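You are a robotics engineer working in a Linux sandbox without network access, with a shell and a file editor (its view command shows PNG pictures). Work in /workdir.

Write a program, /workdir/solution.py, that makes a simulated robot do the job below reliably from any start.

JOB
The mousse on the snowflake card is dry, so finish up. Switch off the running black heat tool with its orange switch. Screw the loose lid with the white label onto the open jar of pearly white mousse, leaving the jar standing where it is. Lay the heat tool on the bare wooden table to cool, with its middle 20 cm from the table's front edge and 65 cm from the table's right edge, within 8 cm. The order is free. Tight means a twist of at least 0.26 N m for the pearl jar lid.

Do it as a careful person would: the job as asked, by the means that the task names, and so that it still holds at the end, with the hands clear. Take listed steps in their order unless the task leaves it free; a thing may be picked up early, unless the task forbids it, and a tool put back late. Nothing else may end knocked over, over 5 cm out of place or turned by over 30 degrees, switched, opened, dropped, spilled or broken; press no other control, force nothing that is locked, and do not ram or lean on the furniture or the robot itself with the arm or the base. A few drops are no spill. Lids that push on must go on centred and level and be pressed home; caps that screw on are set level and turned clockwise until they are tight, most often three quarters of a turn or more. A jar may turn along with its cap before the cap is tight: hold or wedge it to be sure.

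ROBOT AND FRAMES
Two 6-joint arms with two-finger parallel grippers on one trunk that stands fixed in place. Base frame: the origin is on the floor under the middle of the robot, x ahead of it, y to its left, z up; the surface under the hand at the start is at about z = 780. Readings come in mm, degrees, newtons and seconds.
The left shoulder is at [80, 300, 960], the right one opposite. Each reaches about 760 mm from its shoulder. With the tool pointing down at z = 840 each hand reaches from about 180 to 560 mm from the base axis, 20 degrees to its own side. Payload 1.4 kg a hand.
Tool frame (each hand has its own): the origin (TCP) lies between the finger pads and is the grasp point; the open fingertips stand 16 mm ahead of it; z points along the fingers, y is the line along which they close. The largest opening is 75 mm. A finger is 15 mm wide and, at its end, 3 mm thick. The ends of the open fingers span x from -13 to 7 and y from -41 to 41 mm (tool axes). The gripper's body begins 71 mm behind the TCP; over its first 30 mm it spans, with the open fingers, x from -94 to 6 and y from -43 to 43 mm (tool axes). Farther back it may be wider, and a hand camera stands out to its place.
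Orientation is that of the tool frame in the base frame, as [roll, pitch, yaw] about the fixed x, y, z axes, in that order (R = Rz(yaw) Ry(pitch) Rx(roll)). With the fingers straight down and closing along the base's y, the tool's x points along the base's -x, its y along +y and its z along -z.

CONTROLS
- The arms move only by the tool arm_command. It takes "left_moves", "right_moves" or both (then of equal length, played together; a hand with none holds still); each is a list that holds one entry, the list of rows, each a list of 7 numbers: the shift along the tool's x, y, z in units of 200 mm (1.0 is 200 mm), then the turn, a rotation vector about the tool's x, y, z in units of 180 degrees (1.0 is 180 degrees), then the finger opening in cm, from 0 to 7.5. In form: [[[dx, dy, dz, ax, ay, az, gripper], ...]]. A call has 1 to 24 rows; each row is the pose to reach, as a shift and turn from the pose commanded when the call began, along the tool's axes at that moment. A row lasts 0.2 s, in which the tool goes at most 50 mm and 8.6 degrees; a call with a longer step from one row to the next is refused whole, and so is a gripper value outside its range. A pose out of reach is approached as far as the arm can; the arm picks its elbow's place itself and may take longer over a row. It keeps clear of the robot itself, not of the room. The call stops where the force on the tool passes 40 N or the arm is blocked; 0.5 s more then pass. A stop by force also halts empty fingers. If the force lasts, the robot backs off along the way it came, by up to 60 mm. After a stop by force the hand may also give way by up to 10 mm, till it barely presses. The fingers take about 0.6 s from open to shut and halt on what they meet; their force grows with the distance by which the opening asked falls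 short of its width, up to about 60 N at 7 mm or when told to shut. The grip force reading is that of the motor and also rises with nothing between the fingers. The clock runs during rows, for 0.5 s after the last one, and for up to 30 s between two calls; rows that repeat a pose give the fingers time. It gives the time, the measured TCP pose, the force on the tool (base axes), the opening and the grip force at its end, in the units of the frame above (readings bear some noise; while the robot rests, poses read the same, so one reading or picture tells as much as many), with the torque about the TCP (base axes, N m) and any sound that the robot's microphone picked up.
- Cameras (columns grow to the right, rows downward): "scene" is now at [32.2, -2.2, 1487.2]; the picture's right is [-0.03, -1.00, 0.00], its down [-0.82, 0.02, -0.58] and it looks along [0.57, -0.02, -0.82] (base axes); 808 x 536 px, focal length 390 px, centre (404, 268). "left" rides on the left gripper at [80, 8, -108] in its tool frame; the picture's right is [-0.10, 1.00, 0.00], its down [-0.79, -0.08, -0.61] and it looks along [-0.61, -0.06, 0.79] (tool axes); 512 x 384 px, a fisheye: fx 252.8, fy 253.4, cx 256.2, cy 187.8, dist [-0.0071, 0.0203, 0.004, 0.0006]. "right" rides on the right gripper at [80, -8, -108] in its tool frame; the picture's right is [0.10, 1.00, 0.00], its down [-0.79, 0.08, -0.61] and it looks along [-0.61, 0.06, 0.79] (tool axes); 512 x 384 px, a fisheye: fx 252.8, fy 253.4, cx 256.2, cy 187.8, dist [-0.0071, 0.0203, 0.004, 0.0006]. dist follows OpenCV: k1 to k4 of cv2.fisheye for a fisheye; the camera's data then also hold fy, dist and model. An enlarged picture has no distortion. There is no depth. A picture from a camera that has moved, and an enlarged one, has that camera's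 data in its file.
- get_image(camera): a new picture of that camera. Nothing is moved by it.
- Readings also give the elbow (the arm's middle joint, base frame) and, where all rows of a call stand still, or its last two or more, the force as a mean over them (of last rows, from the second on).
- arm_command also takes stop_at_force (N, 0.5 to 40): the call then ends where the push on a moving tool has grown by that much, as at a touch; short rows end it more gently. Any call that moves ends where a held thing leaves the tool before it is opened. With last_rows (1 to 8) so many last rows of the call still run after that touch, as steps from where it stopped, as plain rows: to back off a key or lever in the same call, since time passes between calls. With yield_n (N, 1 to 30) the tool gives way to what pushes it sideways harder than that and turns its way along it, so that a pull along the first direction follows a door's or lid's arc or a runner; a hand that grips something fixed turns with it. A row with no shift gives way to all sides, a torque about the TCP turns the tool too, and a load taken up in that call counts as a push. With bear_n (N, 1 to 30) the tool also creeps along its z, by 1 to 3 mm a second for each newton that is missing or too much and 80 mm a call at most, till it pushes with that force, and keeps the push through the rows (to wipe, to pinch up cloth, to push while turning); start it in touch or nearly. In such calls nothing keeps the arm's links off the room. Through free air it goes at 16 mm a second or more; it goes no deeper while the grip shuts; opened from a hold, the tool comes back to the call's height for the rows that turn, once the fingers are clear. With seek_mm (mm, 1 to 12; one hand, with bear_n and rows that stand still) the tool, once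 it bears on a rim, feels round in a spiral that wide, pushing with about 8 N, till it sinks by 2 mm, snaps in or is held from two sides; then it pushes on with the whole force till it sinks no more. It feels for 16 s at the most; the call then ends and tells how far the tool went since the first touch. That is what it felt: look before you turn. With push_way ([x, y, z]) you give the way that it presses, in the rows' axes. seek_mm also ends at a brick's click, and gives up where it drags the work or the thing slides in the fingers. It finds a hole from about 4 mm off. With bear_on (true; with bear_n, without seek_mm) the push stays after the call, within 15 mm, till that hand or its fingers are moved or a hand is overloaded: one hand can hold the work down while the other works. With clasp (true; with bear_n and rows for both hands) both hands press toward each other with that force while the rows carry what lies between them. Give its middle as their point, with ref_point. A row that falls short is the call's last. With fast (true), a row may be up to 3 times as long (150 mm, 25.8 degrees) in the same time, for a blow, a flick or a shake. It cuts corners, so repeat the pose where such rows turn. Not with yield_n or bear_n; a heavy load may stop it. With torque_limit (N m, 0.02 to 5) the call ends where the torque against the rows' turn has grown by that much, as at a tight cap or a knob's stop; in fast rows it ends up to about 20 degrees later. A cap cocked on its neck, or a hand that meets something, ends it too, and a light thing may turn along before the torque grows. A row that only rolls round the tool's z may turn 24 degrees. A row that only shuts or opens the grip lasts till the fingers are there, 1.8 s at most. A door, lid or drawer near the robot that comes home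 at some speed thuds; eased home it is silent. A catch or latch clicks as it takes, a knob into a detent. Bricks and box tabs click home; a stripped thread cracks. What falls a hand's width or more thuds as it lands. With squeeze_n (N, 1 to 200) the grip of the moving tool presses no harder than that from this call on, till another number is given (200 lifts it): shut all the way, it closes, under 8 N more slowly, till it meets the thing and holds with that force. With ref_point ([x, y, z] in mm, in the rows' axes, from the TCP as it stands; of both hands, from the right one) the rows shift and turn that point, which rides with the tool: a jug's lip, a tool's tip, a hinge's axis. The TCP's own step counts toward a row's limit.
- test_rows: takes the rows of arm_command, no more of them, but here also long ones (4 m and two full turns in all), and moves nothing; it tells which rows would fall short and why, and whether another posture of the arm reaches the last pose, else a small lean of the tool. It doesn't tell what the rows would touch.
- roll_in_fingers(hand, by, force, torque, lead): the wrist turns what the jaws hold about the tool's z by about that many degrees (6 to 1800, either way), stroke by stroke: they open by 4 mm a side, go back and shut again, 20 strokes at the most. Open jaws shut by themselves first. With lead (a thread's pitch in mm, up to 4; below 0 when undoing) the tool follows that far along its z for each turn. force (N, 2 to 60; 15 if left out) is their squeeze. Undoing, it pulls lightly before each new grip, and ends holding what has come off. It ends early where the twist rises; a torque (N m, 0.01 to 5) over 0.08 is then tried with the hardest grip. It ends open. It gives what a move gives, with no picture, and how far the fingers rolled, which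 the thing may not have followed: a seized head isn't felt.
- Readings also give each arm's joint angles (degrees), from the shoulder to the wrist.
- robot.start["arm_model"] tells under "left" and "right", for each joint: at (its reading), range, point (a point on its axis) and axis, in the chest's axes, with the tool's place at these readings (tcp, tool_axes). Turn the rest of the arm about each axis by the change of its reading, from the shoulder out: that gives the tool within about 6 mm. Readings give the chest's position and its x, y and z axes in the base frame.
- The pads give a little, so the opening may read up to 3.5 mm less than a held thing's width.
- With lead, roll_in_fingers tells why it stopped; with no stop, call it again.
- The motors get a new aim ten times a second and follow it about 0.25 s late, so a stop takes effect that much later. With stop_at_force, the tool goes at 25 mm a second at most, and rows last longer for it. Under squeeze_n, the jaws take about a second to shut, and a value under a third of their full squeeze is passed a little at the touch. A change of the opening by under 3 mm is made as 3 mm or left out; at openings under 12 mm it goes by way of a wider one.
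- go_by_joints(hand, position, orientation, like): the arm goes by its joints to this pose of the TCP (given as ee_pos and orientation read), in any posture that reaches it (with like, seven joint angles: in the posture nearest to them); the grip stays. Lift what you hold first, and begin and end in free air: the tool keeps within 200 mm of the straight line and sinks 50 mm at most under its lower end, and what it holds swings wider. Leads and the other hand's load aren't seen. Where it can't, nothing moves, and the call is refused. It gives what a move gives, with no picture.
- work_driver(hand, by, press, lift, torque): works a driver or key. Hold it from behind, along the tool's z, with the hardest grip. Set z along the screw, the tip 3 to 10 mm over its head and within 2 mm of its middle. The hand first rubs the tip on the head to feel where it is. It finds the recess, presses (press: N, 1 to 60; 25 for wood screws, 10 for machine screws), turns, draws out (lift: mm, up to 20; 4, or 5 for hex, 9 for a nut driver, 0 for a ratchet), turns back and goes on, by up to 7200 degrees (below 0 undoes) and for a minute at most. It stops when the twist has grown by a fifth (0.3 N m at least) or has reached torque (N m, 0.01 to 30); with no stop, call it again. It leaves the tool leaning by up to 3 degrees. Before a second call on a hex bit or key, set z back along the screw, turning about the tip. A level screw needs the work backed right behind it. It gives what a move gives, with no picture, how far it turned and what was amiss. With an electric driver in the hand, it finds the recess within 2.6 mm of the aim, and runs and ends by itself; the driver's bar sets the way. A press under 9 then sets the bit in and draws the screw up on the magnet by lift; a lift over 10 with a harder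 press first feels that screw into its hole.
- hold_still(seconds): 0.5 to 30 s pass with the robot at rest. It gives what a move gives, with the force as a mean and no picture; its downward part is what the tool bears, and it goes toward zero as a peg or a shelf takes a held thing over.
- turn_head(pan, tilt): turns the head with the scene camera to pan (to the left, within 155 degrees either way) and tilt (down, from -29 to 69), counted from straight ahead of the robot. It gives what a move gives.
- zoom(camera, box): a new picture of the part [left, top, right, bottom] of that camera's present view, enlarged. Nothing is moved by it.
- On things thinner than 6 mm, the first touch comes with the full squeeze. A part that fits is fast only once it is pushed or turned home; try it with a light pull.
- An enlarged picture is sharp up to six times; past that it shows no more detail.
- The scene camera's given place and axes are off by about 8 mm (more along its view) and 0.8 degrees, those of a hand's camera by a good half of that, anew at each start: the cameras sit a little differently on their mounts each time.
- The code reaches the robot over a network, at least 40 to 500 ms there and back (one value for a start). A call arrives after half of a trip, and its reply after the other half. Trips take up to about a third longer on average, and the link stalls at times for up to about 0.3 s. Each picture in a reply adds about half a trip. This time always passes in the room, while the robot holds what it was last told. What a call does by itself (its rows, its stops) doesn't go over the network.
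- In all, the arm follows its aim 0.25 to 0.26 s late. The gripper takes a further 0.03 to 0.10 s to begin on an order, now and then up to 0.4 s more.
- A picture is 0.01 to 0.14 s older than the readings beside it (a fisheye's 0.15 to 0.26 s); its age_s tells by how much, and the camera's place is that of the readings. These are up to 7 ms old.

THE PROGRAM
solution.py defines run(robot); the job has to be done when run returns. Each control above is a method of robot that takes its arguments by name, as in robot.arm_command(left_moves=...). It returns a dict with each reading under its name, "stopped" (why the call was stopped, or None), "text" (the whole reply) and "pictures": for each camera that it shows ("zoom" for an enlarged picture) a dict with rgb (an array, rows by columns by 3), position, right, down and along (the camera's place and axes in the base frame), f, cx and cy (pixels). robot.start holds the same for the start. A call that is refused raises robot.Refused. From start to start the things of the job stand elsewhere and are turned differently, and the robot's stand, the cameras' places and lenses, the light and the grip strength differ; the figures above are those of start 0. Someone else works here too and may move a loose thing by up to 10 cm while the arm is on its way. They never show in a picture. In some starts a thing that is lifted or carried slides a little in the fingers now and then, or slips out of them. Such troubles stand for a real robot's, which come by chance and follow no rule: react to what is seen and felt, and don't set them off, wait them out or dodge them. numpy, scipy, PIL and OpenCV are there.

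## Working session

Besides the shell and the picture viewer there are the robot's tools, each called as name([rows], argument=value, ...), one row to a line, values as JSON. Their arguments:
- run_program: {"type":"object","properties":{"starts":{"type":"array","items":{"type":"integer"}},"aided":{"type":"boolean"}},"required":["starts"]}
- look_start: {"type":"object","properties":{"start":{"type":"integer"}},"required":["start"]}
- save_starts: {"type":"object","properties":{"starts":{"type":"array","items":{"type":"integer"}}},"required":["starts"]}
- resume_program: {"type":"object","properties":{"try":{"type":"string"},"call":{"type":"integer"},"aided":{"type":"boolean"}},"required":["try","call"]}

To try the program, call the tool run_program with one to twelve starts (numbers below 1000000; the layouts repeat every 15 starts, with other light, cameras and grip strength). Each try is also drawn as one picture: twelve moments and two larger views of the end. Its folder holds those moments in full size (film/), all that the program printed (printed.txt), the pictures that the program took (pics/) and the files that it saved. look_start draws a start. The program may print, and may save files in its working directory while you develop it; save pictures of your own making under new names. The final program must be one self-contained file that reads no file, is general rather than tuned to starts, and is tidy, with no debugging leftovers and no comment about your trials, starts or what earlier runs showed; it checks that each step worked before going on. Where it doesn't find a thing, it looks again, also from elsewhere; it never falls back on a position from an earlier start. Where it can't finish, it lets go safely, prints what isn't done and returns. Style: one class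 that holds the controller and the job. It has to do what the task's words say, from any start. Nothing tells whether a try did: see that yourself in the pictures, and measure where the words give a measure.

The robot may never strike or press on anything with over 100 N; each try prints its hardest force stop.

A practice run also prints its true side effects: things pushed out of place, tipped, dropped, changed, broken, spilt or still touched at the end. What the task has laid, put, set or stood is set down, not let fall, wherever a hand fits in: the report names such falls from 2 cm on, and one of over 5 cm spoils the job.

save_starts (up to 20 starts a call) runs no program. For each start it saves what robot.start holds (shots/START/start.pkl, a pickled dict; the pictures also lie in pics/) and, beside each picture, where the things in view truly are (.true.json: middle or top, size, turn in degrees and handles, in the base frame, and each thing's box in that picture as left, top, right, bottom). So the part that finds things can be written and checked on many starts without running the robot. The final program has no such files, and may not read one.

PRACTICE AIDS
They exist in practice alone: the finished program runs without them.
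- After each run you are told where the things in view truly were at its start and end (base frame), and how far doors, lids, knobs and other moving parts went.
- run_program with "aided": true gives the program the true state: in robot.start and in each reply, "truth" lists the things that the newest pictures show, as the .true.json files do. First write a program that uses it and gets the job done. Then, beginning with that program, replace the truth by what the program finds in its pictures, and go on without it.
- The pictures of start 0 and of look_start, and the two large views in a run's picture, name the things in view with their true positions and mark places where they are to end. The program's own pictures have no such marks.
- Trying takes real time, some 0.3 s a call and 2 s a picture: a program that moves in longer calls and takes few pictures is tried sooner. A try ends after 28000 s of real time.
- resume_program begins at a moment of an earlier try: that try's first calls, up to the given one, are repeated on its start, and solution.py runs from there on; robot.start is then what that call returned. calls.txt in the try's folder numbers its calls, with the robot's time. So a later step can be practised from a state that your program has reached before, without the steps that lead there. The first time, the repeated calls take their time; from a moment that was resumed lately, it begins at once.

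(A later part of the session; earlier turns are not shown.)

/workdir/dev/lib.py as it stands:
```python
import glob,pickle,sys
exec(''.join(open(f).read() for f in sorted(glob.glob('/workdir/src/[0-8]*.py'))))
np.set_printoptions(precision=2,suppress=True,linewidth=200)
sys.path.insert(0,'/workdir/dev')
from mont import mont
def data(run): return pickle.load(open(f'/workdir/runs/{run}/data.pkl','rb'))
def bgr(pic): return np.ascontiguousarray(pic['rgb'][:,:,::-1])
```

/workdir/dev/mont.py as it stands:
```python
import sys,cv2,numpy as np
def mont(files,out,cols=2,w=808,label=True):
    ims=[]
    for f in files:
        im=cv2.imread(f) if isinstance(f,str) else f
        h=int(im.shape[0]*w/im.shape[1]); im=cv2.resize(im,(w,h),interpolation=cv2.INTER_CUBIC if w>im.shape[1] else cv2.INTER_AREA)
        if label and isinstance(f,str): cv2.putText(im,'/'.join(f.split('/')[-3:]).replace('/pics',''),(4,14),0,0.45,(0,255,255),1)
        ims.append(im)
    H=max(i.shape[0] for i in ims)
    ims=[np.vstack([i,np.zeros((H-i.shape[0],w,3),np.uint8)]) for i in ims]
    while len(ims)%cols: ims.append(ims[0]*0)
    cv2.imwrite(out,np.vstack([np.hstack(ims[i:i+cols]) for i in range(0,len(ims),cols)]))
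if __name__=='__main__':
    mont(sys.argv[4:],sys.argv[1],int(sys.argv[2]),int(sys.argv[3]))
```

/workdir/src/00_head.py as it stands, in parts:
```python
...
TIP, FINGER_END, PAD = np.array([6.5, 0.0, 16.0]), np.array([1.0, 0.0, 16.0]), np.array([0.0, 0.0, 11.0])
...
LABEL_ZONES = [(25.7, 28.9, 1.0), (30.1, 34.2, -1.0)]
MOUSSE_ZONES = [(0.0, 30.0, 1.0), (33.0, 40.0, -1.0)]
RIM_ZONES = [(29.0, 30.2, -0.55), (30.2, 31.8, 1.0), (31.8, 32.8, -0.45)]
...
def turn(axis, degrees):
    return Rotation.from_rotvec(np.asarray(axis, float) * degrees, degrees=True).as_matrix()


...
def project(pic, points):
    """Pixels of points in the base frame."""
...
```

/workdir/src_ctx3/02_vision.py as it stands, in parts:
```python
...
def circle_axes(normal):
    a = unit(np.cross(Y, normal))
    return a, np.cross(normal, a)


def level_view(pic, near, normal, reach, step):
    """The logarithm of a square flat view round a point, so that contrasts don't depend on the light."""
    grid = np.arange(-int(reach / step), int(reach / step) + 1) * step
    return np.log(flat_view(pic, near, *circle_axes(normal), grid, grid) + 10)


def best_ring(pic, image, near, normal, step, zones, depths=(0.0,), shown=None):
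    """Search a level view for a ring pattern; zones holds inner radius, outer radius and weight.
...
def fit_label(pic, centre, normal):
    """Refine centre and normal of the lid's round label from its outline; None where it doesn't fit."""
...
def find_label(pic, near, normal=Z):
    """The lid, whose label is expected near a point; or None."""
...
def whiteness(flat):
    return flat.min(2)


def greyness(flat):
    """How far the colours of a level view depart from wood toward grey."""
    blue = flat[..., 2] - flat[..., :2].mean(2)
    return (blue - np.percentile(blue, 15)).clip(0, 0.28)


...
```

View /tmp/m.png

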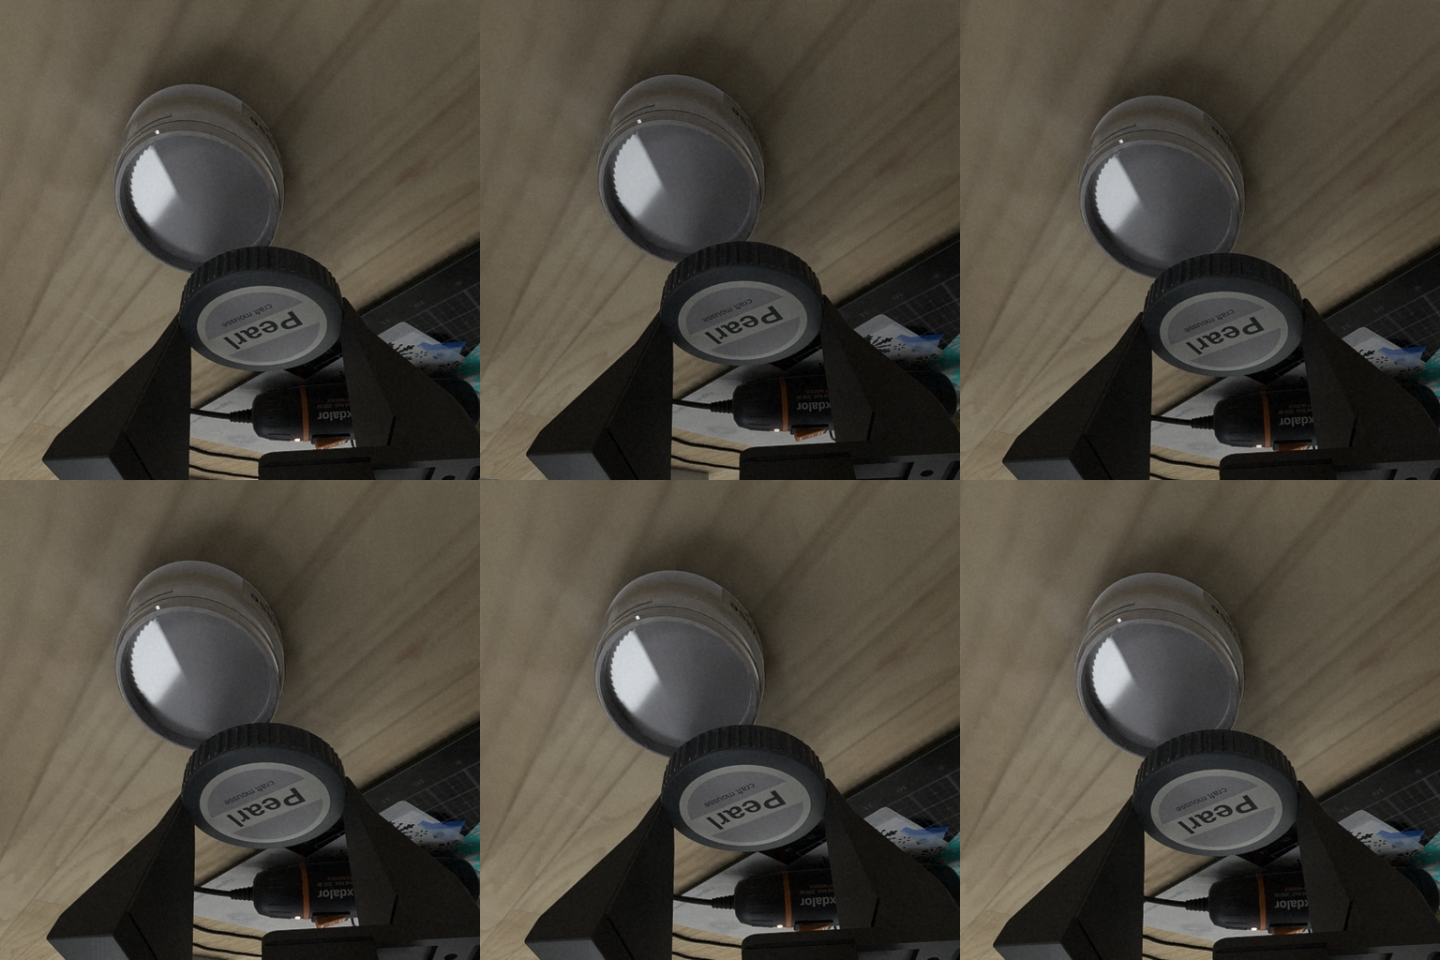

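```bash
cd /workdir && cat > dev/t_rim.py <<'E'
import sys; sys.path.insert(0,'dev')
from lib import *
import glob
out=[]
for run in sys.argv[1:]:
  for d in data(run):
    if d['tag']!='look_at_mouth': continue
    pic=d['pic']; p,R=d['poses'][d['camera']]
    top=p+R@[-1,0,6]; lean=np.degrees(np.arccos(-R[2,2])); up=R@turn(Y,18 if lean>14.5 else 10)@(-Z)
    lid=find_label(pic,top,up)
    if lid is None: print(run,'no label'); continue
    rim=2*d['point']-lid.top; far=np.linalg.norm((rim-lid.top)[:2])>25
    flat=greyness(level_view(pic,rim,lid.up,100,1.0)); c,near=best_ring(pic,flat,rim,lid.up,1.0,MOUSSE_ZONES)
    f=level_view(pic,near,lid.up,48,0.25)[...,2]; f=np.minimum(f,np.percentile(f,99))
    c2,ce=best_ring(pic,f,near,lid.up,0.25,RIM_ZONES,np.arange(-14,14.5,0.7))
    tr=np.array(d['truth']['pearl jar lid']['centre'])-d['truth']['pearl mousse jar']['centre']-[0,0,21.75] if d['truth'] else None
    if far:
        print(run,round(c,3),round(c2,3),lid.top-ce-[0,0,13.5],tr)
        out.append(cv2.cvtColor(((f-f.min())/(f.max()-f.min())*255).astype(np.uint8),cv2.COLOR_GRAY2BGR))
mont(out[:12],'/tmp/m.png',4,380)
E
python3 dev/t_rim.py 027_start2 027_start0 027_start14 017_start2 017_start1 017_start6 016_start8
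```

```text
027_start2 no label
027_start2 no label
027_start2 no label
027_start2 no label
027_start2 no label
027_start2 no label
027_start0 0.201 0.167 [ 52.34 -27.44  23.12] [ 53.   -27.    20.25]
027_start0 0.185 0.161 [ 39.45 -38.85  19.64] [ 40.   -38.    18.25]
027_start14 0.198 0.21 [ 37.22 -47.62  19.01] [ 35.   -48.    20.25]
017_start2 0.183 0.208 [24.45 73.58 16.82] [26.   70.   21.25]
017_start2 0.209 0.251 [25.68 50.55 16.47] [27.   48.   19.25]
017_start2 0.203 0.255 [25.38 51.24 13.62] [27.   48.   16.25]
017_start2 0.201 0.246 [22.1  49.37 18.77] [24.   46.   21.25]
017_start2 0.208 0.251 [24.86 47.53 22.42] [26.   44.   24.25]
017_start1 0.181 0.207 [32.34 67.56 18.88] [40.   61.   20.25]
017_start1 0.2 0.285 [31.29 47.46 18.38] [37.   41.   19.25]
017_start6 0.21 0.267 [17.26 50.32 22.12] [15.   51.   21.25]
016_start8 0.204 0.302 [33.07 51.14 19.51] [31.   50.   21.25]
016_start8 0.205 0.257 [12.2  53.64 18.35] [10.   53.   19.25]
016_start8 0.201 0.246 [ 9.51 50.64 17.34] [ 8.   50.   18.25]
016_start8 0.203 0.262 [11.38 54.44 17.15] [10.   54.   18.25]
016_start8 0.206 0.258 [10.01 51.17 20.09] [ 8.   50.   20.25]
016_start8 0.206 0.283 [12.86 54.45 20.  ] [11.   54.   20.25]
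016_start8 0.202 0.294 [31.89 50.86 16.96] [30.   50.   18.25]
016_start8 0.205 0.254 [10.24 54.57 15.55] [ 8.   54.   16.25]
016_start8 0.208 0.259 [10.35 53.25 18.17] [ 9.   52.   19.25]
016_start8 0.211 0.263 [12.14 53.84 19.18] [11.   53.   20.25]
```

View /tmp/m.png

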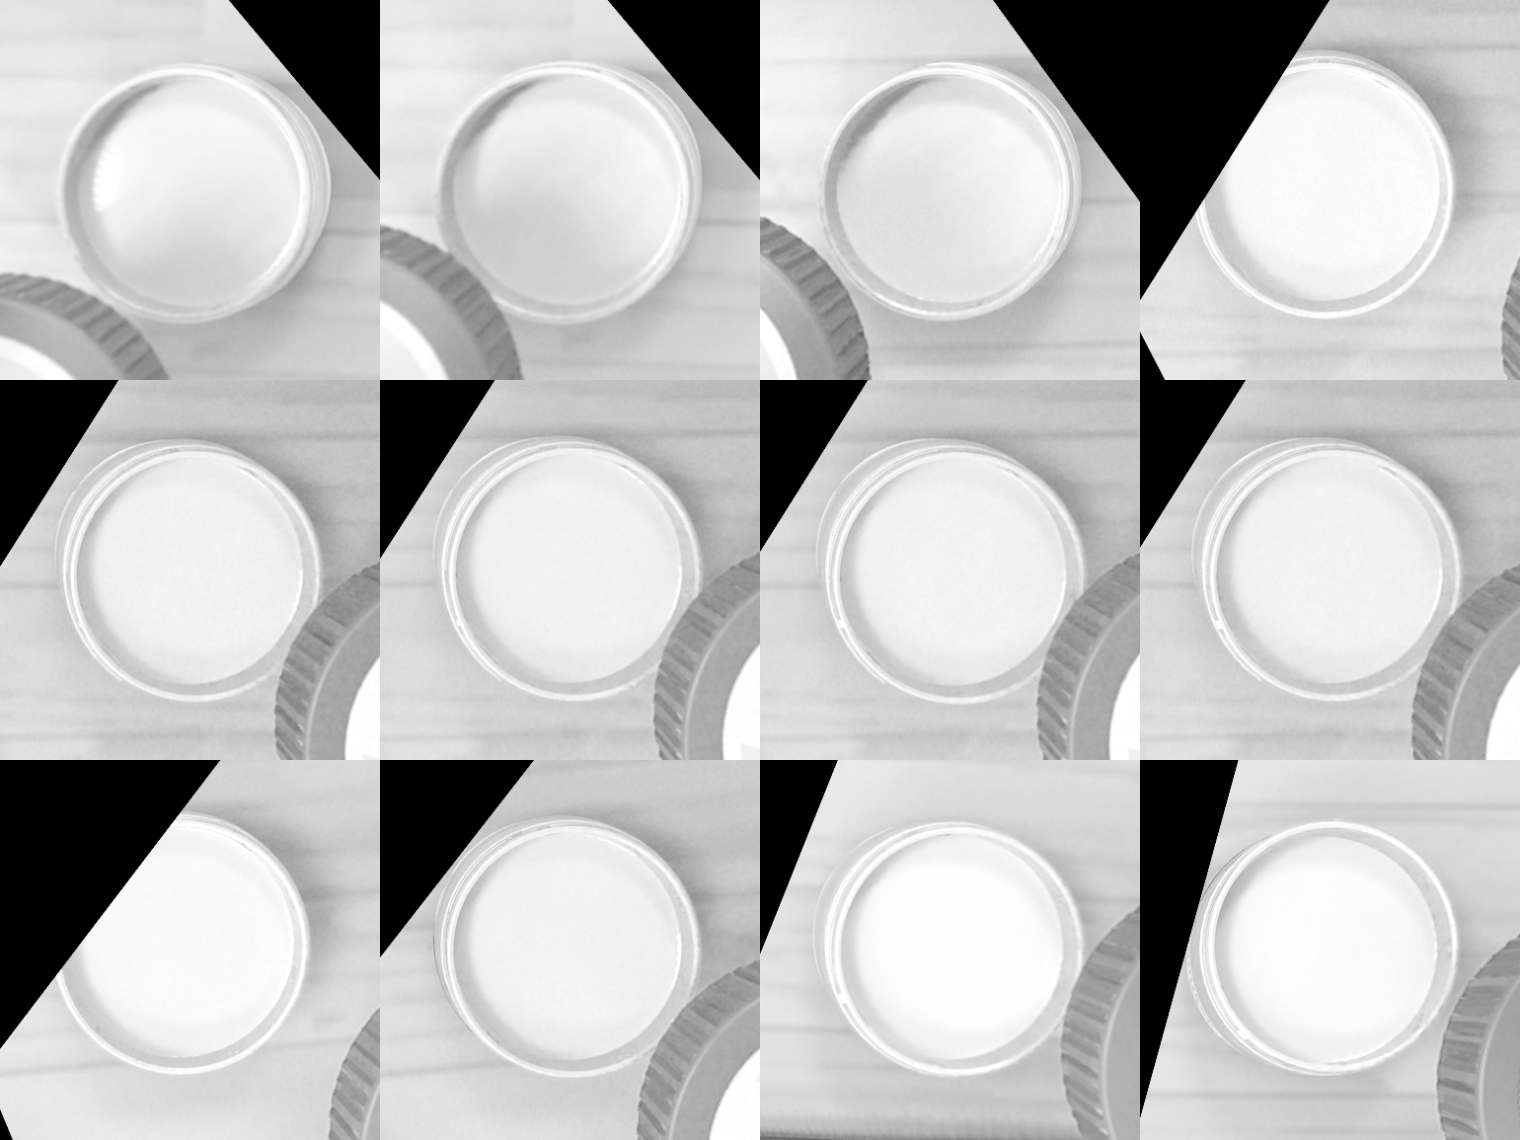

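```bash
cd /workdir && cat > dev/t_lab.py <<'E'
import sys; sys.path.insert(0,'dev')
from lib import *
out=[]
for d in data('027_start2'):
    if d['tag'] not in('look_at_mouth','look_at_lid'): continue
    pic=d['pic']; p,R=d['poses'][d['camera']]
    top=p+R@[-1,0,6] if d['tag']=='look_at_mouth' else d['point']; up=R@turn(Y,18)@(-Z)
    flat=whiteness(level_view(pic,top,up,52,0.5))
    c,ce=best_ring(pic,flat,top,up,0.5,LABEL_ZONES,np.arange(-32,21,4))
    f=fit_label(pic,ce,up)
    print(d['tag'],round(c,2),ce-top,f, pic['rgb'].shape)
    out.append(cv2.cvtColor(((flat-flat.min())/(flat.max()-flat.min())*255).astype(np.uint8),cv2.COLOR_GRAY2BGR))
    if len(out)>11: break
mont(out[:12],'/tmp/m.png',6,240)
E
python3 dev/t_lab.py
```

```text
look_at_lid 0.02 [-1.84 -3.79 20.  ] None (512, 512, 3)
look_at_lid 0.83 [-2.    1.5  -0.14] Lid(top=array([440.51,  99.85, 795.28]), up=array([-0.03,  0.06,  1.  ])) (512, 512, 3)
look_at_lid 0.86 [ 0.5   2.99 -0.16] Lid(top=array([440.83, 102.86, 795.23]), up=array([-0.03,  0.06,  1.  ])) (512, 512, 3)
look_at_lid 0.84 [ 1.    1.   -0.04] Lid(top=array([441.11, 103.73, 795.75]), up=array([-0.03,  0.06,  1.  ])) (512, 512, 3)
look_at_lid 0.76 [-2.    0.   -0.04] Lid(top=array([438.32, 104.38, 796.59]), up=array([-0.02,  0.05,  1.  ])) (512, 512, 3)
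look_at_mouth 0.78 [-2.67  7.72  7.41] None (512, 512, 3)
look_at_lid 0.03 [ 17.7    3.32 -12.04] None (512, 512, 3)
look_at_lid 0.84 [-2.5   1.5  -0.16] Lid(top=array([435.27, 102.79, 795.13]), up=array([-0.03,  0.06,  1.  ])) (512, 512, 3)
look_at_lid 0.85 [-0.5   2.   -0.13] Lid(top=array([434.69, 104.58, 795.14]), up=array([-0.03,  0.06,  1.  ])) (512, 512, 3)
look_at_lid 0.74 [ 2.   -1.    0.14] Lid(top=array([434.69, 104.8 , 797.18]), up=array([-0.03,  0.06,  1.  ])) (512, 512, 3)
look_at_mouth 0.77 [-4.05  8.69  7.22] None (512, 512, 3)
look_at_lid 0.03 [ 5.1  12.33  8.  ] None (512, 512, 3)
```

View /tmp/m.png

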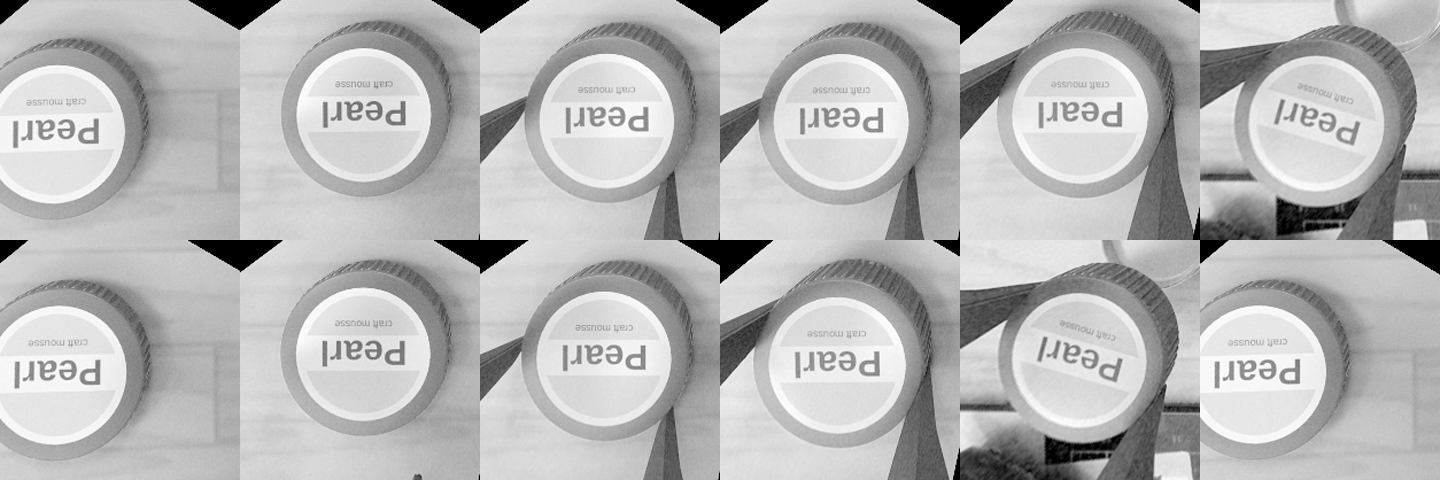

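```bash
cd /workdir && cat > dev/t_lab.py <<'E'
import sys; sys.path.insert(0,'dev')
from lib import *
out=[]
D=[d for d in data('027_start2') if d['tag'] in('look_at_mouth','look_at_lid')]
for d in D[4:6]:
    pic=d['pic']; p,R=d['poses'][d['camera']]; im=cv2.convertScaleAbs(bgr(pic),alpha=2)
    for s in (1,-1): cv2.circle(im,tuple(int(v) for v in project(pic,p+R@(TIP+[0,s*36,0]))),2,(0,0,255),-1)
    top=p+R@[-2.4,0,5.8]; up=R@turn(Y,18)@(-Z); a,b=circle_axes(up)
    for t in np.linspace(0,6.28,60): cv2.circle(im,tuple(int(v) for v in project(pic,top+29.2*(np.cos(t)*a+np.sin(t)*b))),1,(0,255,0),-1)
    print(p,d['truth']['pearl jar lid'],d['width'],(pic['position']-p)@R,pic['f'])
    out.append(im)
mont(out,'/tmp/m.png',2,750)
E
python3 dev/t_lab.py
```

```text
[434.6 106.4 801.2] {'name': 'pearl jar lid', 'centre': [438.0, 112.0, 787.0], 'size': [73.0, 73.0, 14.0], 'yaw': -90.0, 'tilt': 1, 'foot_top_z': [780.0, 795.0]} {'left': 72.1, 'right': 75.1} [  80.51   11.76 -113.83] 612.4
[458.3 -80.2 850.9] {'name': 'pearl jar lid', 'centre': [463.0, -71.0, 834.0], 'size': [73.0, 73.0, 14.0], 'yaw': -107.0, 'tilt': 1, 'foot_top_z': [826.0, 841.0]} {'left': 72.1, 'right': 75.1} [  80.51   11.76 -113.83] 341.3
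```

View /tmp/m.png

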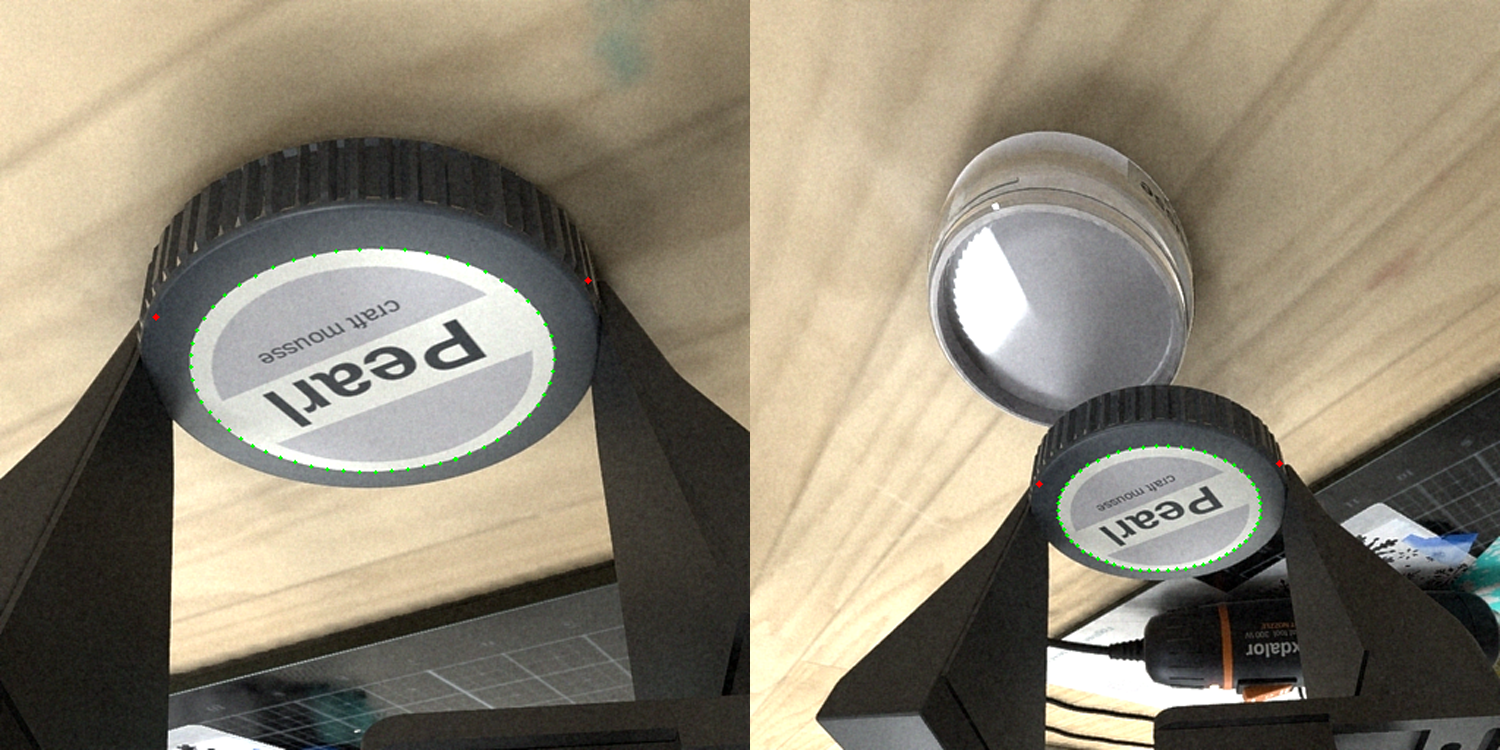

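```bash
cd /workdir && ls && ls src dev runs && wc -l src/*.py && cat src/00_head.py src/01_const.py src/02_vision.py
```

```text
__pycache__
dev
pics
runs
shots
solution.py
src
src_ctx3
start0
dev:
base.py
dbg.py
e1.py
e10.py
e11.py
e12.py
e13.py
e14.py
e15.py
e2.py
e3.py
e4.py
e5.py
e6.py
e7.py
e8.py
e9.py
kin.py
lib.py
mk.sh
mont.py
show.py
t_lab.py
t_rim.py
vis.py

runs:
002_start0
003_start0
003_start3
004_start2
004_start5
004_start8
005_start0
006_start0
007_start0
008_start0
009_start0
010_start0
011_start8
012_start8
013_start5
013_start8
014_start8
015_start8
016_start8
017_start0
017_start1
017_start2
017_start6
018_start0
019_start0
020_start0
021_start0
022_start0
023_start0
023_start6
024_start0
025_start0
025_start2
026_start2
027_start0
027_start14
027_start2

src:
00_head.py
01_const.py
02_vision.py
03_tool.py
04_scene.py
10_arm.py
20_cal.py
30_tool.py
40_lid.py
50_job.py
  108 src/00_head.py
   12 src/01_const.py
  138 src/02_vision.py
   92 src/03_tool.py
   65 src/04_scene.py
  184 src/10_arm.py
   69 src/20_cal.py
  136 src/30_tool.py
  264 src/40_lid.py
   34 src/50_job.py
 1102 total
"""Switch off the heat tool, screw the lid onto the mousse jar and lay the heat tool down to cool.

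Lengths are in mm and angles in degrees. A pose is a position and a rotation matrix in the base frame.
"""
import itertools
from typing import NamedTuple

import cv2
import numpy as np
from scipy.ndimage import distance_transform_edt, gaussian_filter, gaussian_filter1d, map_coordinates
from scipy.optimize import least_squares
from scipy.spatial.transform import Rotation

X, Y, Z = np.eye(3)
TABLE_Z = 780.0
GOAL_FROM_CORNER = np.array([200.0, 650.0, 0.0])

# The arms. Points of the fingers are in the tool's frame; stiffness is in N m a radian.
JOINTS = [0, 1, 3, 4, 5, 6]
DEAD_BAND = np.array([0.15, 0.6, 0.3, 0.15, 0.18, 0.25])
STIFFNESS = np.array([80.0, 80.0, 80.0, 10.0, 10.0, 10.0])
PARKED = np.array([270.0, 400.0, 900.0])
TIP, FINGER_END, PAD = np.array([6.5, 0.0, 16.0]), np.array([1.0, 0.0, 16.0]), np.array([0.0, 0.0, 11.0])
OPEN, SQUEEZE = 7.5, 55.0

# The heat tool. Points are in the frame of its orange ring: x to the nozzle, z to the rocker.
TOOL_RADIUS, RING_RADIUS, RING_WIDTH = 26.0, 25.3, 5.0
TOOL_MIDDLE, WAIST, LAMP = np.array([57.0, 0.0, 0.0]), np.array([23.0, 0.0, 0.0]), np.array([-8.1, 0.0, 25.5])
PIVOT, ROCKER_TOP = np.array([21.8, 0.0, 27.0]), np.array([21.8, 0.0, 32.5])
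HEEL, TOOL_WEIGHT = np.array([-25.0, 0.0, -26.0]), 3.5
ROCKER, ROCKER_ON = np.array([12.8, 6.7, 3.7]), 14.0
TOOL_PARTS = np.vstack([np.outer(np.linspace(-65, 179, 10), X), [61.0, -54.0, 0.0]])
TOOL_GIRTHS = np.array([8.0, 22.0, 26.0, 26.0, 26.0, 26.0, 26.0, 26.0, 25.0, 13.0, 3.0])

# The jar and its lid. A zone is a ring's inner radius, outer radius and weight.
JAR_RADIUS, JAR_HEIGHT, THREAD_PITCH = 35.0, 30.0, 4.0
LID_RADIUS, LID_HEIGHT, LABEL_RADIUS = 36.5, 13.5, 29.2
LABEL_ZONES = [(25.7, 28.9, 1.0), (30.1, 34.2, -1.0)]
MOUSSE_ZONES = [(0.0, 30.0, 1.0), (33.0, 40.0, -1.0)]
RIM_ZONES = [(29.0, 30.2, -0.55), (30.2, 31.8, 1.0), (31.8, 32.8, -0.45)]
LID_LEAN, LID_PUSH = 10.0, 35.0
SEAT_TWIST, TIGHT, TWIST = 0.11, 0.28, 0.35


def unit(v):
    return v / np.linalg.norm(v, axis=-1, keepdims=True)


def turn(axis, degrees):
    return Rotation.from_rotvec(np.asarray(axis, float) * degrees, degrees=True).as_matrix()


def rotvec(R):
    return Rotation.from_matrix(R).as_rotvec(degrees=True)


def heading(v):
    return np.degrees(np.arctan2(v[1], v[0]))


def pointing(yaw, lean=0.0):
    """Fingers down, closing across the heading yaw, their tips leaning out along it."""
    return turn(Z, yaw) @ turn(Y, -lean) @ np.diag([-1.0, 1.0, -1.0])


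def tilting(start, end):
    """The least turn that takes one direction to another."""
    return Rotation.align_vectors([end], [start])[0].as_matrix()


def angle_between(a, b):
    return np.degrees(np.arccos(np.clip(unit(a) @ unit(b), -1, 1)))


def camera_axes(pic):
    return Rotation.from_matrix(np.array([pic["right"], pic["down"], pic["along"]]).T).as_matrix()


def project(pic, points):
    """Pixels of points in the base frame."""
    c = (np.asarray(points, float) - pic["position"]) @ camera_axes(pic)
    xy = c[..., :2] / np.maximum(c[..., 2:], 1e-3)
    if pic.get("model") == "fisheye":
        r = np.linalg.norm(xy, axis=-1, keepdims=True) + 1e-9
        angle = np.arctan(r)
        xy = xy / r * angle * np.polyval([*pic["dist"][::-1], 1.0], angle ** 2)
    return xy * [pic["f"], pic.get("fy", pic["f"])] + [pic["cx"], pic["cy"]]


def rays(pic, pixels):
    """Directions of pixels of a picture without distortion."""
    xy = (np.asarray(pixels, float) - [pic["cx"], pic["cy"]]) / pic["f"]
    return np.concatenate([xy, np.ones_like(xy[..., :1])], -1) @ camera_axes(pic).T


def on_plane(pic, pixels, point, normal=Z):
    d = rays(pic, pixels)
    eye = np.asarray(pic["position"], float)
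    return eye + d * (((point - eye) @ normal) / (d @ normal))[..., None]


def sample(image, pixels):
    return map_coordinates(image, [pixels[..., 1] - 0.5, pixels[..., 0] - 0.5], order=1, mode="nearest")


def on_side(hand, point):
    """A point of the robot's left side, or its mirror image for the right hand."""
    return np.array(point, float) * [1, 1 if hand == "left" else -1, 1]


class Unfinished(Exception):
    """A step of the job could not be done."""


class Mishap(Exception):
    """Something went amiss that calls for a fresh look and another go."""


class Cramped(Mishap):
    """A push was not begun because the arm's aim would lie in the robot's own body."""


class Lid(NamedTuple):
    """The lid as seen: the middle of its label and the label's normal."""
    top: np.ndarray
    up: np.ndarray


def flat_view(pic, origin, u, v, us, vs):
    """The picture resampled on a plane: rows run along u, columns along v."""
    pixels = project(pic, origin + us[:, None, None] * u + vs[None, :, None] * v).astype(np.float32) - 0.5
    return cv2.remap(pic["rgb"], pixels[..., 0], pixels[..., 1], cv2.INTER_LINEAR).astype(np.float32)


def edge_place(profile, places):
    """Where a profile falls most steeply, to a fraction of a step."""
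    slope = -gaussian_filter1d(profile, 1.5, order=1, mode="nearest")
    weight = np.clip(slope - 0.5 * slope.max(), 0, None)
    return weight @ places / (weight.sum() + 1e-9)


def find_fingertip(pic, p, R, side, opening):
    """The inner front corner of a fingertip as it appears in the tool's frame, or None."""
    step = 0.125
    xs, ys = np.arange(-20, 30, step), np.arange(-18, 22, step)
    flat = flat_view(pic, p + R @ [TIP[0], side * opening / 2, TIP[2]], R[:, 0], side * R[:, 1], xs, ys)[..., 0]
    x, y = np.meshgrid(np.arange(-8, 4, step), np.arange(-4, 11, step), indexing="ij")
    finger = (x < 0) & (y > 0) & (y < 3.5 - 0.7 * x)
    fit = cv2.matchTemplate(flat, (~finger).astype(np.float32), cv2.TM_CCOEFF_NORMED)
    i, k = np.array(np.unravel_index(fit.argmax(), fit.shape)) + [64, 32]
    if fit.max() < 0.85:
        return None
    across = edge_place(flat[i - 56:i - 16, k - 16:k + 16].mean(0), ys[k - 16:k + 16])
    ahead = edge_place(-flat[i - 16:i + 16, k + 14:k + 22].mean(1), xs[i - 16:i + 16])
    return TIP + [ahead, side * (across + opening / 2), 0.0]


def circle_axes(normal):
    a = unit(np.cross(Y, normal))
    return a, np.cross(normal, a)


def level_view(pic, near, normal, reach, step):
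    """The logarithm of a square flat view round a point, so that contrasts don't depend on the light."""
    grid = np.arange(-int(reach / step), int(reach / step) + 1) * step
    return np.log(flat_view(pic, near, *circle_axes(normal), grid, grid) + 10)


def best_ring(pic, image, near, normal, step, zones, depths=(0.0,), shown=None):
    """Search a level view for a ring pattern; zones holds inner radius, outer radius and weight.

    The pattern is tried as it would look at these depths behind the view's plane, and only where shown
    is true of its points. Gives the best contrast and the centre that goes with it.
    """
    eye, (a, b) = np.asarray(pic["position"], float), circle_axes(normal)
    half = int(1.2 * zones[-1][1] / step)
    i, k = np.mgrid[-half:half + 1, -half:half + 1] * step
    used = True if shown is None else shown(near + i[..., None] * a + k[..., None] * b)
    found = []
    for depth in depths:
        scale = 1 + depth / ((eye - near) @ normal)
        r = np.hypot(i, k) * scale
        rings = [(used & (r > inner) & (r < outer), weight) for inner, outer, weight in zones]
        pattern = sum(ring * weight / max(ring.sum(), 1) for ring, weight in rings)
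        fit = cv2.matchTemplate(image, pattern.astype(np.float32), cv2.TM_CCORR)
        along, across = (np.array(np.unravel_index(fit.argmax(), fit.shape)) - len(fit) // 2) * step
        found.append((fit.max(), eye + (near + along * a + across * b - eye) * scale))
    return max(found, key=lambda entry: entry[0])


def fit_label(pic, centre, normal):
    """Refine centre and normal of the lid's round label from its outline; None where it doesn't fit."""
    grey = gaussian_filter(pic["rgb"].astype(np.float32).mean(2), 0.8)
    angles = np.linspace(0, 2 * np.pi, 240, endpoint=False)[:, None]
    for span in (3.0, 2.0, 1.0):
        a, b = circle_axes(normal)
        spokes, radii = np.cos(angles) * a + np.sin(angles) * b, LABEL_RADIUS + np.linspace(-span, span, 61)
        values = sample(grey, project(pic, centre + spokes[:, None] * radii[:, None]))
        slope = -gaussian_filter1d(values, 2, axis=1, order=1, mode="nearest")
        peak, at = slope.max(1), slope.argmax(1)
        weight = np.clip(slope - 0.5 * peak[:, None], 0, None) * (np.abs(np.arange(61) - at[:, None]) < 15)
        clear = (peak > 0.35 * np.percentile(peak, 80)) & (at > 2) & (at < 58)
        if clear.mean() < 0.4:
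            return None
        pixels = project(pic, centre + spokes * (weight @ radii / (weight.sum(1) + 1e-9))[:, None])[clear]

        def tilted(x):
            return unit(normal + (x[3] * a + x[4] * b) / 30)

        def misfit(x):
            return np.linalg.norm(on_plane(pic, pixels, x[:3], tilted(x)) - x[:3], axis=1) - LABEL_RADIUS

        fit = least_squares(misfit, np.r_[centre, 0, 0], loss="cauchy", f_scale=0.1)
        centre, normal = fit.x[:3], tilted(fit.x)
    return Lid(centre, normal) if np.sum(np.abs(fit.fun) < 0.25) > 0.55 * len(angles) else None


def find_label(pic, near, normal=Z):
    """The lid, whose label is expected near a point; or None."""
    for reach in (52, 70, 100, 170):
        flat = whiteness(level_view(pic, near, normal, reach, 0.5))
        contrast, centre = best_ring(pic, flat, near, normal, 0.5, LABEL_ZONES, np.arange(-32, 21, 4))
        found = fit_label(pic, centre, normal) if contrast > 0.6 else None
        if found is not None:
            return found
    return None


def whiteness(flat):
    return flat.min(2)


def greyness(flat):
    """How far the colours of a level view depart from wood toward grey."""
    blue = flat[..., 2] - flat[..., :2].mean(2)
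    return (blue - np.percentile(blue, 15)).clip(0, 0.28)


def find_rim(pic, near, normal=Z, lid=None):
    """Centre of the jar's mouth, which is expected near a point; or None.

    With a lid that hides most of it, only the rest of the rim is used and its height is taken as known.
    """
    def shown(points):
        bottom = lid.top - LID_HEIGHT * lid.up
        return np.linalg.norm(on_plane(pic, project(pic, points), bottom, lid.up) - bottom, axis=-1) > LID_RADIUS + 3

    if lid is None:
        flat = greyness(level_view(pic, near, normal, 100, 1.0))
        contrast, near = best_ring(pic, flat, near, normal, 1.0, MOUSSE_ZONES)
        if contrast < 0.08:
            return None
    flat = level_view(pic, near, normal, 48, 0.25)[..., 2]
    flat = np.minimum(flat, np.percentile(flat, 99))
    how = (np.arange(-14, 14.5, 0.7),) if lid is None else ([0.0], shown)
    contrast, centre = best_ring(pic, flat, near, normal, 0.25, RIM_ZONES, *how)
    return centre if contrast > 0.09 else None
```

```bash
cd /workdir && cat src/03_tool.py src/04_scene.py
```

```text
class HeatTool(NamedTuple):
    """The heat tool as seen: centre and axes (x to the nozzle, z to the rocker) of its orange ring."""
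    centre: np.ndarray
    frame: np.ndarray
    rocker_angle: float
    running: bool

    def at(self, point):
        return self.centre + point @ self.frame.T


def heat_tool_candidates(pic):
    """Places in a wide picture where something orange lies on something black, the likeliest first."""
    xs, ys, height = np.arange(200.0, 900, 2), np.arange(-600.0, 600, 2), TABLE_Z + 2 * TOOL_RADIUS + 8
    flat = flat_view(pic, height * Z, X, Y, xs, ys)
    red, green, blue = np.moveaxis(np.log(flat + 10), -1, 0)
    colour = gaussian_filter(np.minimum(red - green, 2 * (green - blue)).clip(0, 0.7), 2.5)
    round_about = gaussian_filter(np.log(flat.max(2) + 10), 9)
    return peaks(colour * (np.percentile(round_about, 90) - round_about).clip(0, 1.0), xs, ys, height, 4)


def orange_outlines(pic):
    """The outlines of the orange patches of a picture, in pixels."""
    rgb = gaussian_filter(pic["rgb"].astype(np.float32), (0.8, 0.8, 0))
    red, green, blue = np.moveaxis(np.log(rgb + 10), -1, 0)
    strength = (rgb[..., 0] - rgb[..., 2]) * ((red - green > 0.34) & (red - blue > 0.7))
    mask = strength > np.maximum(0.4 * cv2.dilate(strength, np.ones((7, 7))), 12)
    mask = cv2.resize(mask.astype(np.float32), None, fx=2, fy=2) > 0.45
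    outlines = cv2.findContours(mask.astype(np.uint8), cv2.RETR_EXTERNAL, cv2.CHAIN_APPROX_NONE)[0]
    return [(line[::len(line) // 200 + 1, 0] + 0.5) / 2 for line in outlines if cv2.contourArea(line) > 200]


def distances_to_lines(points, starts, ends):
    step, offset = ends - starts, points[:, None] - starts
    along = ((offset * step).sum(2) / ((step ** 2).sum(1) + 1e-9)).clip(0, 1)
    return np.linalg.norm(offset - along[..., None] * step, axis=2).min(1)


def fit_heat_tool(pic, ring, rocker, centre, yaw, doubt):
    """Fit the heat tool to the outlines of its ring and rocker; the height of centre is known within doubt."""
    eye, angles = np.asarray(pic["position"], float), np.radians(np.arange(-180, 181, 6))
    spokes = np.stack([0 * angles, np.sin(angles), np.cos(angles)], 1)
    scale = np.linalg.norm(eye - centre) / pic["f"]

    def pose(x):
        return x[:3], turn(Z, x[3]) @ turn(Y, x[4]) @ turn(X, x[5])

    def misfit(x, soft):
        (c, R), tipped = pose(x), turn(Y, x[6])
        facing = (spokes[:-1] + spokes[1:]) @ R.T @ (eye - c) > 2 * RING_RADIUS - 16
        edges = np.array([project(pic, c + (RING_RADIUS * spokes + s * RING_WIDTH / 2 * X) @ R.T) for s in (1, -1)])
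        top = ROCKER * [[1, 1, 1], [1, -1, 1], [-1, -1, 1], [-1, 1, 1]] @ tipped.T
        box = project(pic, c + (PIVOT + np.vstack([top, top - np.outer(top[:, 2] - 1, tipped @ Z)])) @ R.T)
        hull = box[cv2.convexHull(box.astype(np.float32), returnPoints=False)[:, 0]]
        off = np.r_[distances_to_lines(ring, np.vstack(edges[:, :-1][:, facing]), np.vstack(edges[:, 1:][:, facing])),
                    distances_to_lines(rocker, hull, np.roll(hull, 1, 0))] * scale
        priors = (c[2] - centre[2]) / doubt, x[4] / 2, x[5] / 10, x[6] / ROCKER_ON - 0.5
        return np.r_[np.sqrt(np.log1p((off / soft) ** 2)), priors]

    x = np.r_[centre, yaw, 0, 0, ROCKER_ON / 2]
    for soft in (6.0, 1.5, 0.5):
        x = least_squares(misfit, x, args=(soft,), max_nfev=30).x
    close = misfit(x, 0.9)[:-4] < 0.83
    if min(close[:len(ring)].mean(), close[len(ring):].mean()) < 0.55:
        return None
    return HeatTool(*pose(x), x[6], lamp_lit(pic, *pose(x)))


def find_heat_tool(pic, height, doubt):
    """The heat tool, whose axis is expected at this height within doubt; or None."""
    outlines = orange_outlines(pic)
    shapes = [on_plane(pic, outline, (height + PIVOT[2] + 2) * Z) for outline in outlines]
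    sizes = [sorted(cv2.minAreaRect(shape[:, :2].astype(np.float32))[1]) for shape in shapes]
    for i, k in itertools.permutations(range(len(outlines)), 2):
        middle = shapes[i].mean(0)
        gaps = np.linalg.norm(shapes[k] - middle, axis=1)
        if 8 < sizes[i][0] < 28 and 14 < sizes[i][1] < 60 and sizes[k][1] > 28 and 7 < gaps.min() < 42:
            ahead = unit(middle - shapes[k][gaps < gaps.min() + 3].mean(0))
            centre = middle - PIVOT[0] * ahead - (PIVOT[2] + 2) * Z
            found = fit_heat_tool(pic, outlines[k], outlines[i], centre, heading(ahead), doubt)
            if found is not None:
                return found
    return None


def lamp_lit(pic, centre, frame):
    """Whether the heat tool's pilot lamp shines."""
    grid = np.arange(-4, 4.1, 0.25)
    flat = gaussian_filter(flat_view(pic, centre + frame @ LAMP, frame[:, 0], frame[:, 1], grid, grid)[..., 1], 3)
    return flat.max() > 170


def peaks(score, xs, ys, height, count):
    """The places of the highest separate peaks of a map."""
    places = []
    for _ in range(count):
        i, k = np.unravel_index(score.argmax(), score.shape)
        places.append(np.array([xs[i], ys[k], height]))
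        score = np.where(np.hypot(xs[:, None] - xs[i], ys - ys[k]) < 55, -np.inf, score)
    return places


def disc_candidates(pic, height, measure, inner, outer):
    """Places in a wide picture where measure is higher within inner than all round at outer, the likeliest first."""
    xs, ys = np.arange(130.0, 720, 2), np.arange(-500.0, 500, 2)
    image = measure(np.log(flat_view(pic, height * Z, X, Y, xs, ys) + 10))
    i, k = np.mgrid[-25:26, -25:26] * 2.0
    r, sector = np.hypot(i, k), np.floor(np.arctan2(k, i) / np.pi * 4) % 8

    def mean_over(area):
        return cv2.filter2D(image, -1, (area / area.sum()).astype(np.float32))

    steps = [mean_over((sector == n) & (r < inner)) - mean_over((sector == n) & (np.abs(r - outer) < 3))
             for n in range(8)]
    return peaks(np.sort(steps, 0)[:5].mean(0), xs, ys, height, 4)


def find_table_corner(pic):
    """The table's front right corner and the table's axes (away from the robot, to the left, up), or None."""
    step, found = 4.0, []
    us, vs = np.arange(0.0, 1150, step), np.arange(-1250.0, 0, step)
    for yaw in range(-15, 16):
        axes = turn(Z, yaw)
        flat = np.log(flat_view(pic, TABLE_Z * Z, axes[:, 0], axes[:, 1], us, vs) + 10)
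        off = flat - np.median(flat[(us > 280) & (us < 420)][:, vs > -220], axis=(0, 1))
        wood = np.exp(-(off[..., 1].clip(None, 0) / 0.35) ** 2 - ((off[..., 0] - off[..., 2]) / 0.16) ** 2)
        front = gaussian_filter1d(wood, 1.5, axis=0, order=1).clip(0)[:, vs > -750].mean(1) * (us < 400)
        right = gaussian_filter1d(wood, 1.5, axis=1, order=1).clip(0)[us > us[front.argmax()]].mean(0) * (vs < -450)
        corner = axes @ [us[front.argmax()], vs[right.argmax()], TABLE_Z]
        found.append((front.max() + right.max(), min(front.max(), right.max()), corner, axes))
    _, weakest, corner, axes = max(found, key=lambda entry: entry[0])
    return (corner, axes) if weakest > 0.025 else None


def clearance_map(pic, middle, ignored):
    """A function that tells how far points near middle lie from anything but bare wood and thin cord.

    What hides the table within a tool's radius of the ignored points doesn't count.
    """
    step = 2.0
    grid = np.arange(-360, 361, step)

    def cells(points):
        return ((points - middle)[..., 1::-1] - grid[0]) / step

    flat = np.log(gaussian_filter(flat_view(pic, middle, X, Y, grid, grid), (1, 1, 0)) + 10)
    warmth, near = flat[..., 0] - flat[..., 2], np.abs(grid) < 120
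    taken = (warmth < np.percentile(warmth[near][:, near], 70) - 0.2).astype(np.uint8)
    hidden = np.zeros_like(taken)
    cv2.polylines(hidden, [cells(on_plane(pic, project(pic, ignored), middle)).astype(np.int32)], False, 1,
                  int(2 * (TOOL_RADIUS + 10) / step))
    taken = taken[tuple(distance_transform_edt(hidden, return_distances=False, return_indices=True))]
    taken = cv2.morphologyEx(taken, cv2.MORPH_OPEN, cv2.getStructuringElement(cv2.MORPH_ELLIPSE, (9, 9)))
    room = distance_transform_edt(1 - taken) * step
    return lambda points: sample(room, cells(points) + 0.5)
```

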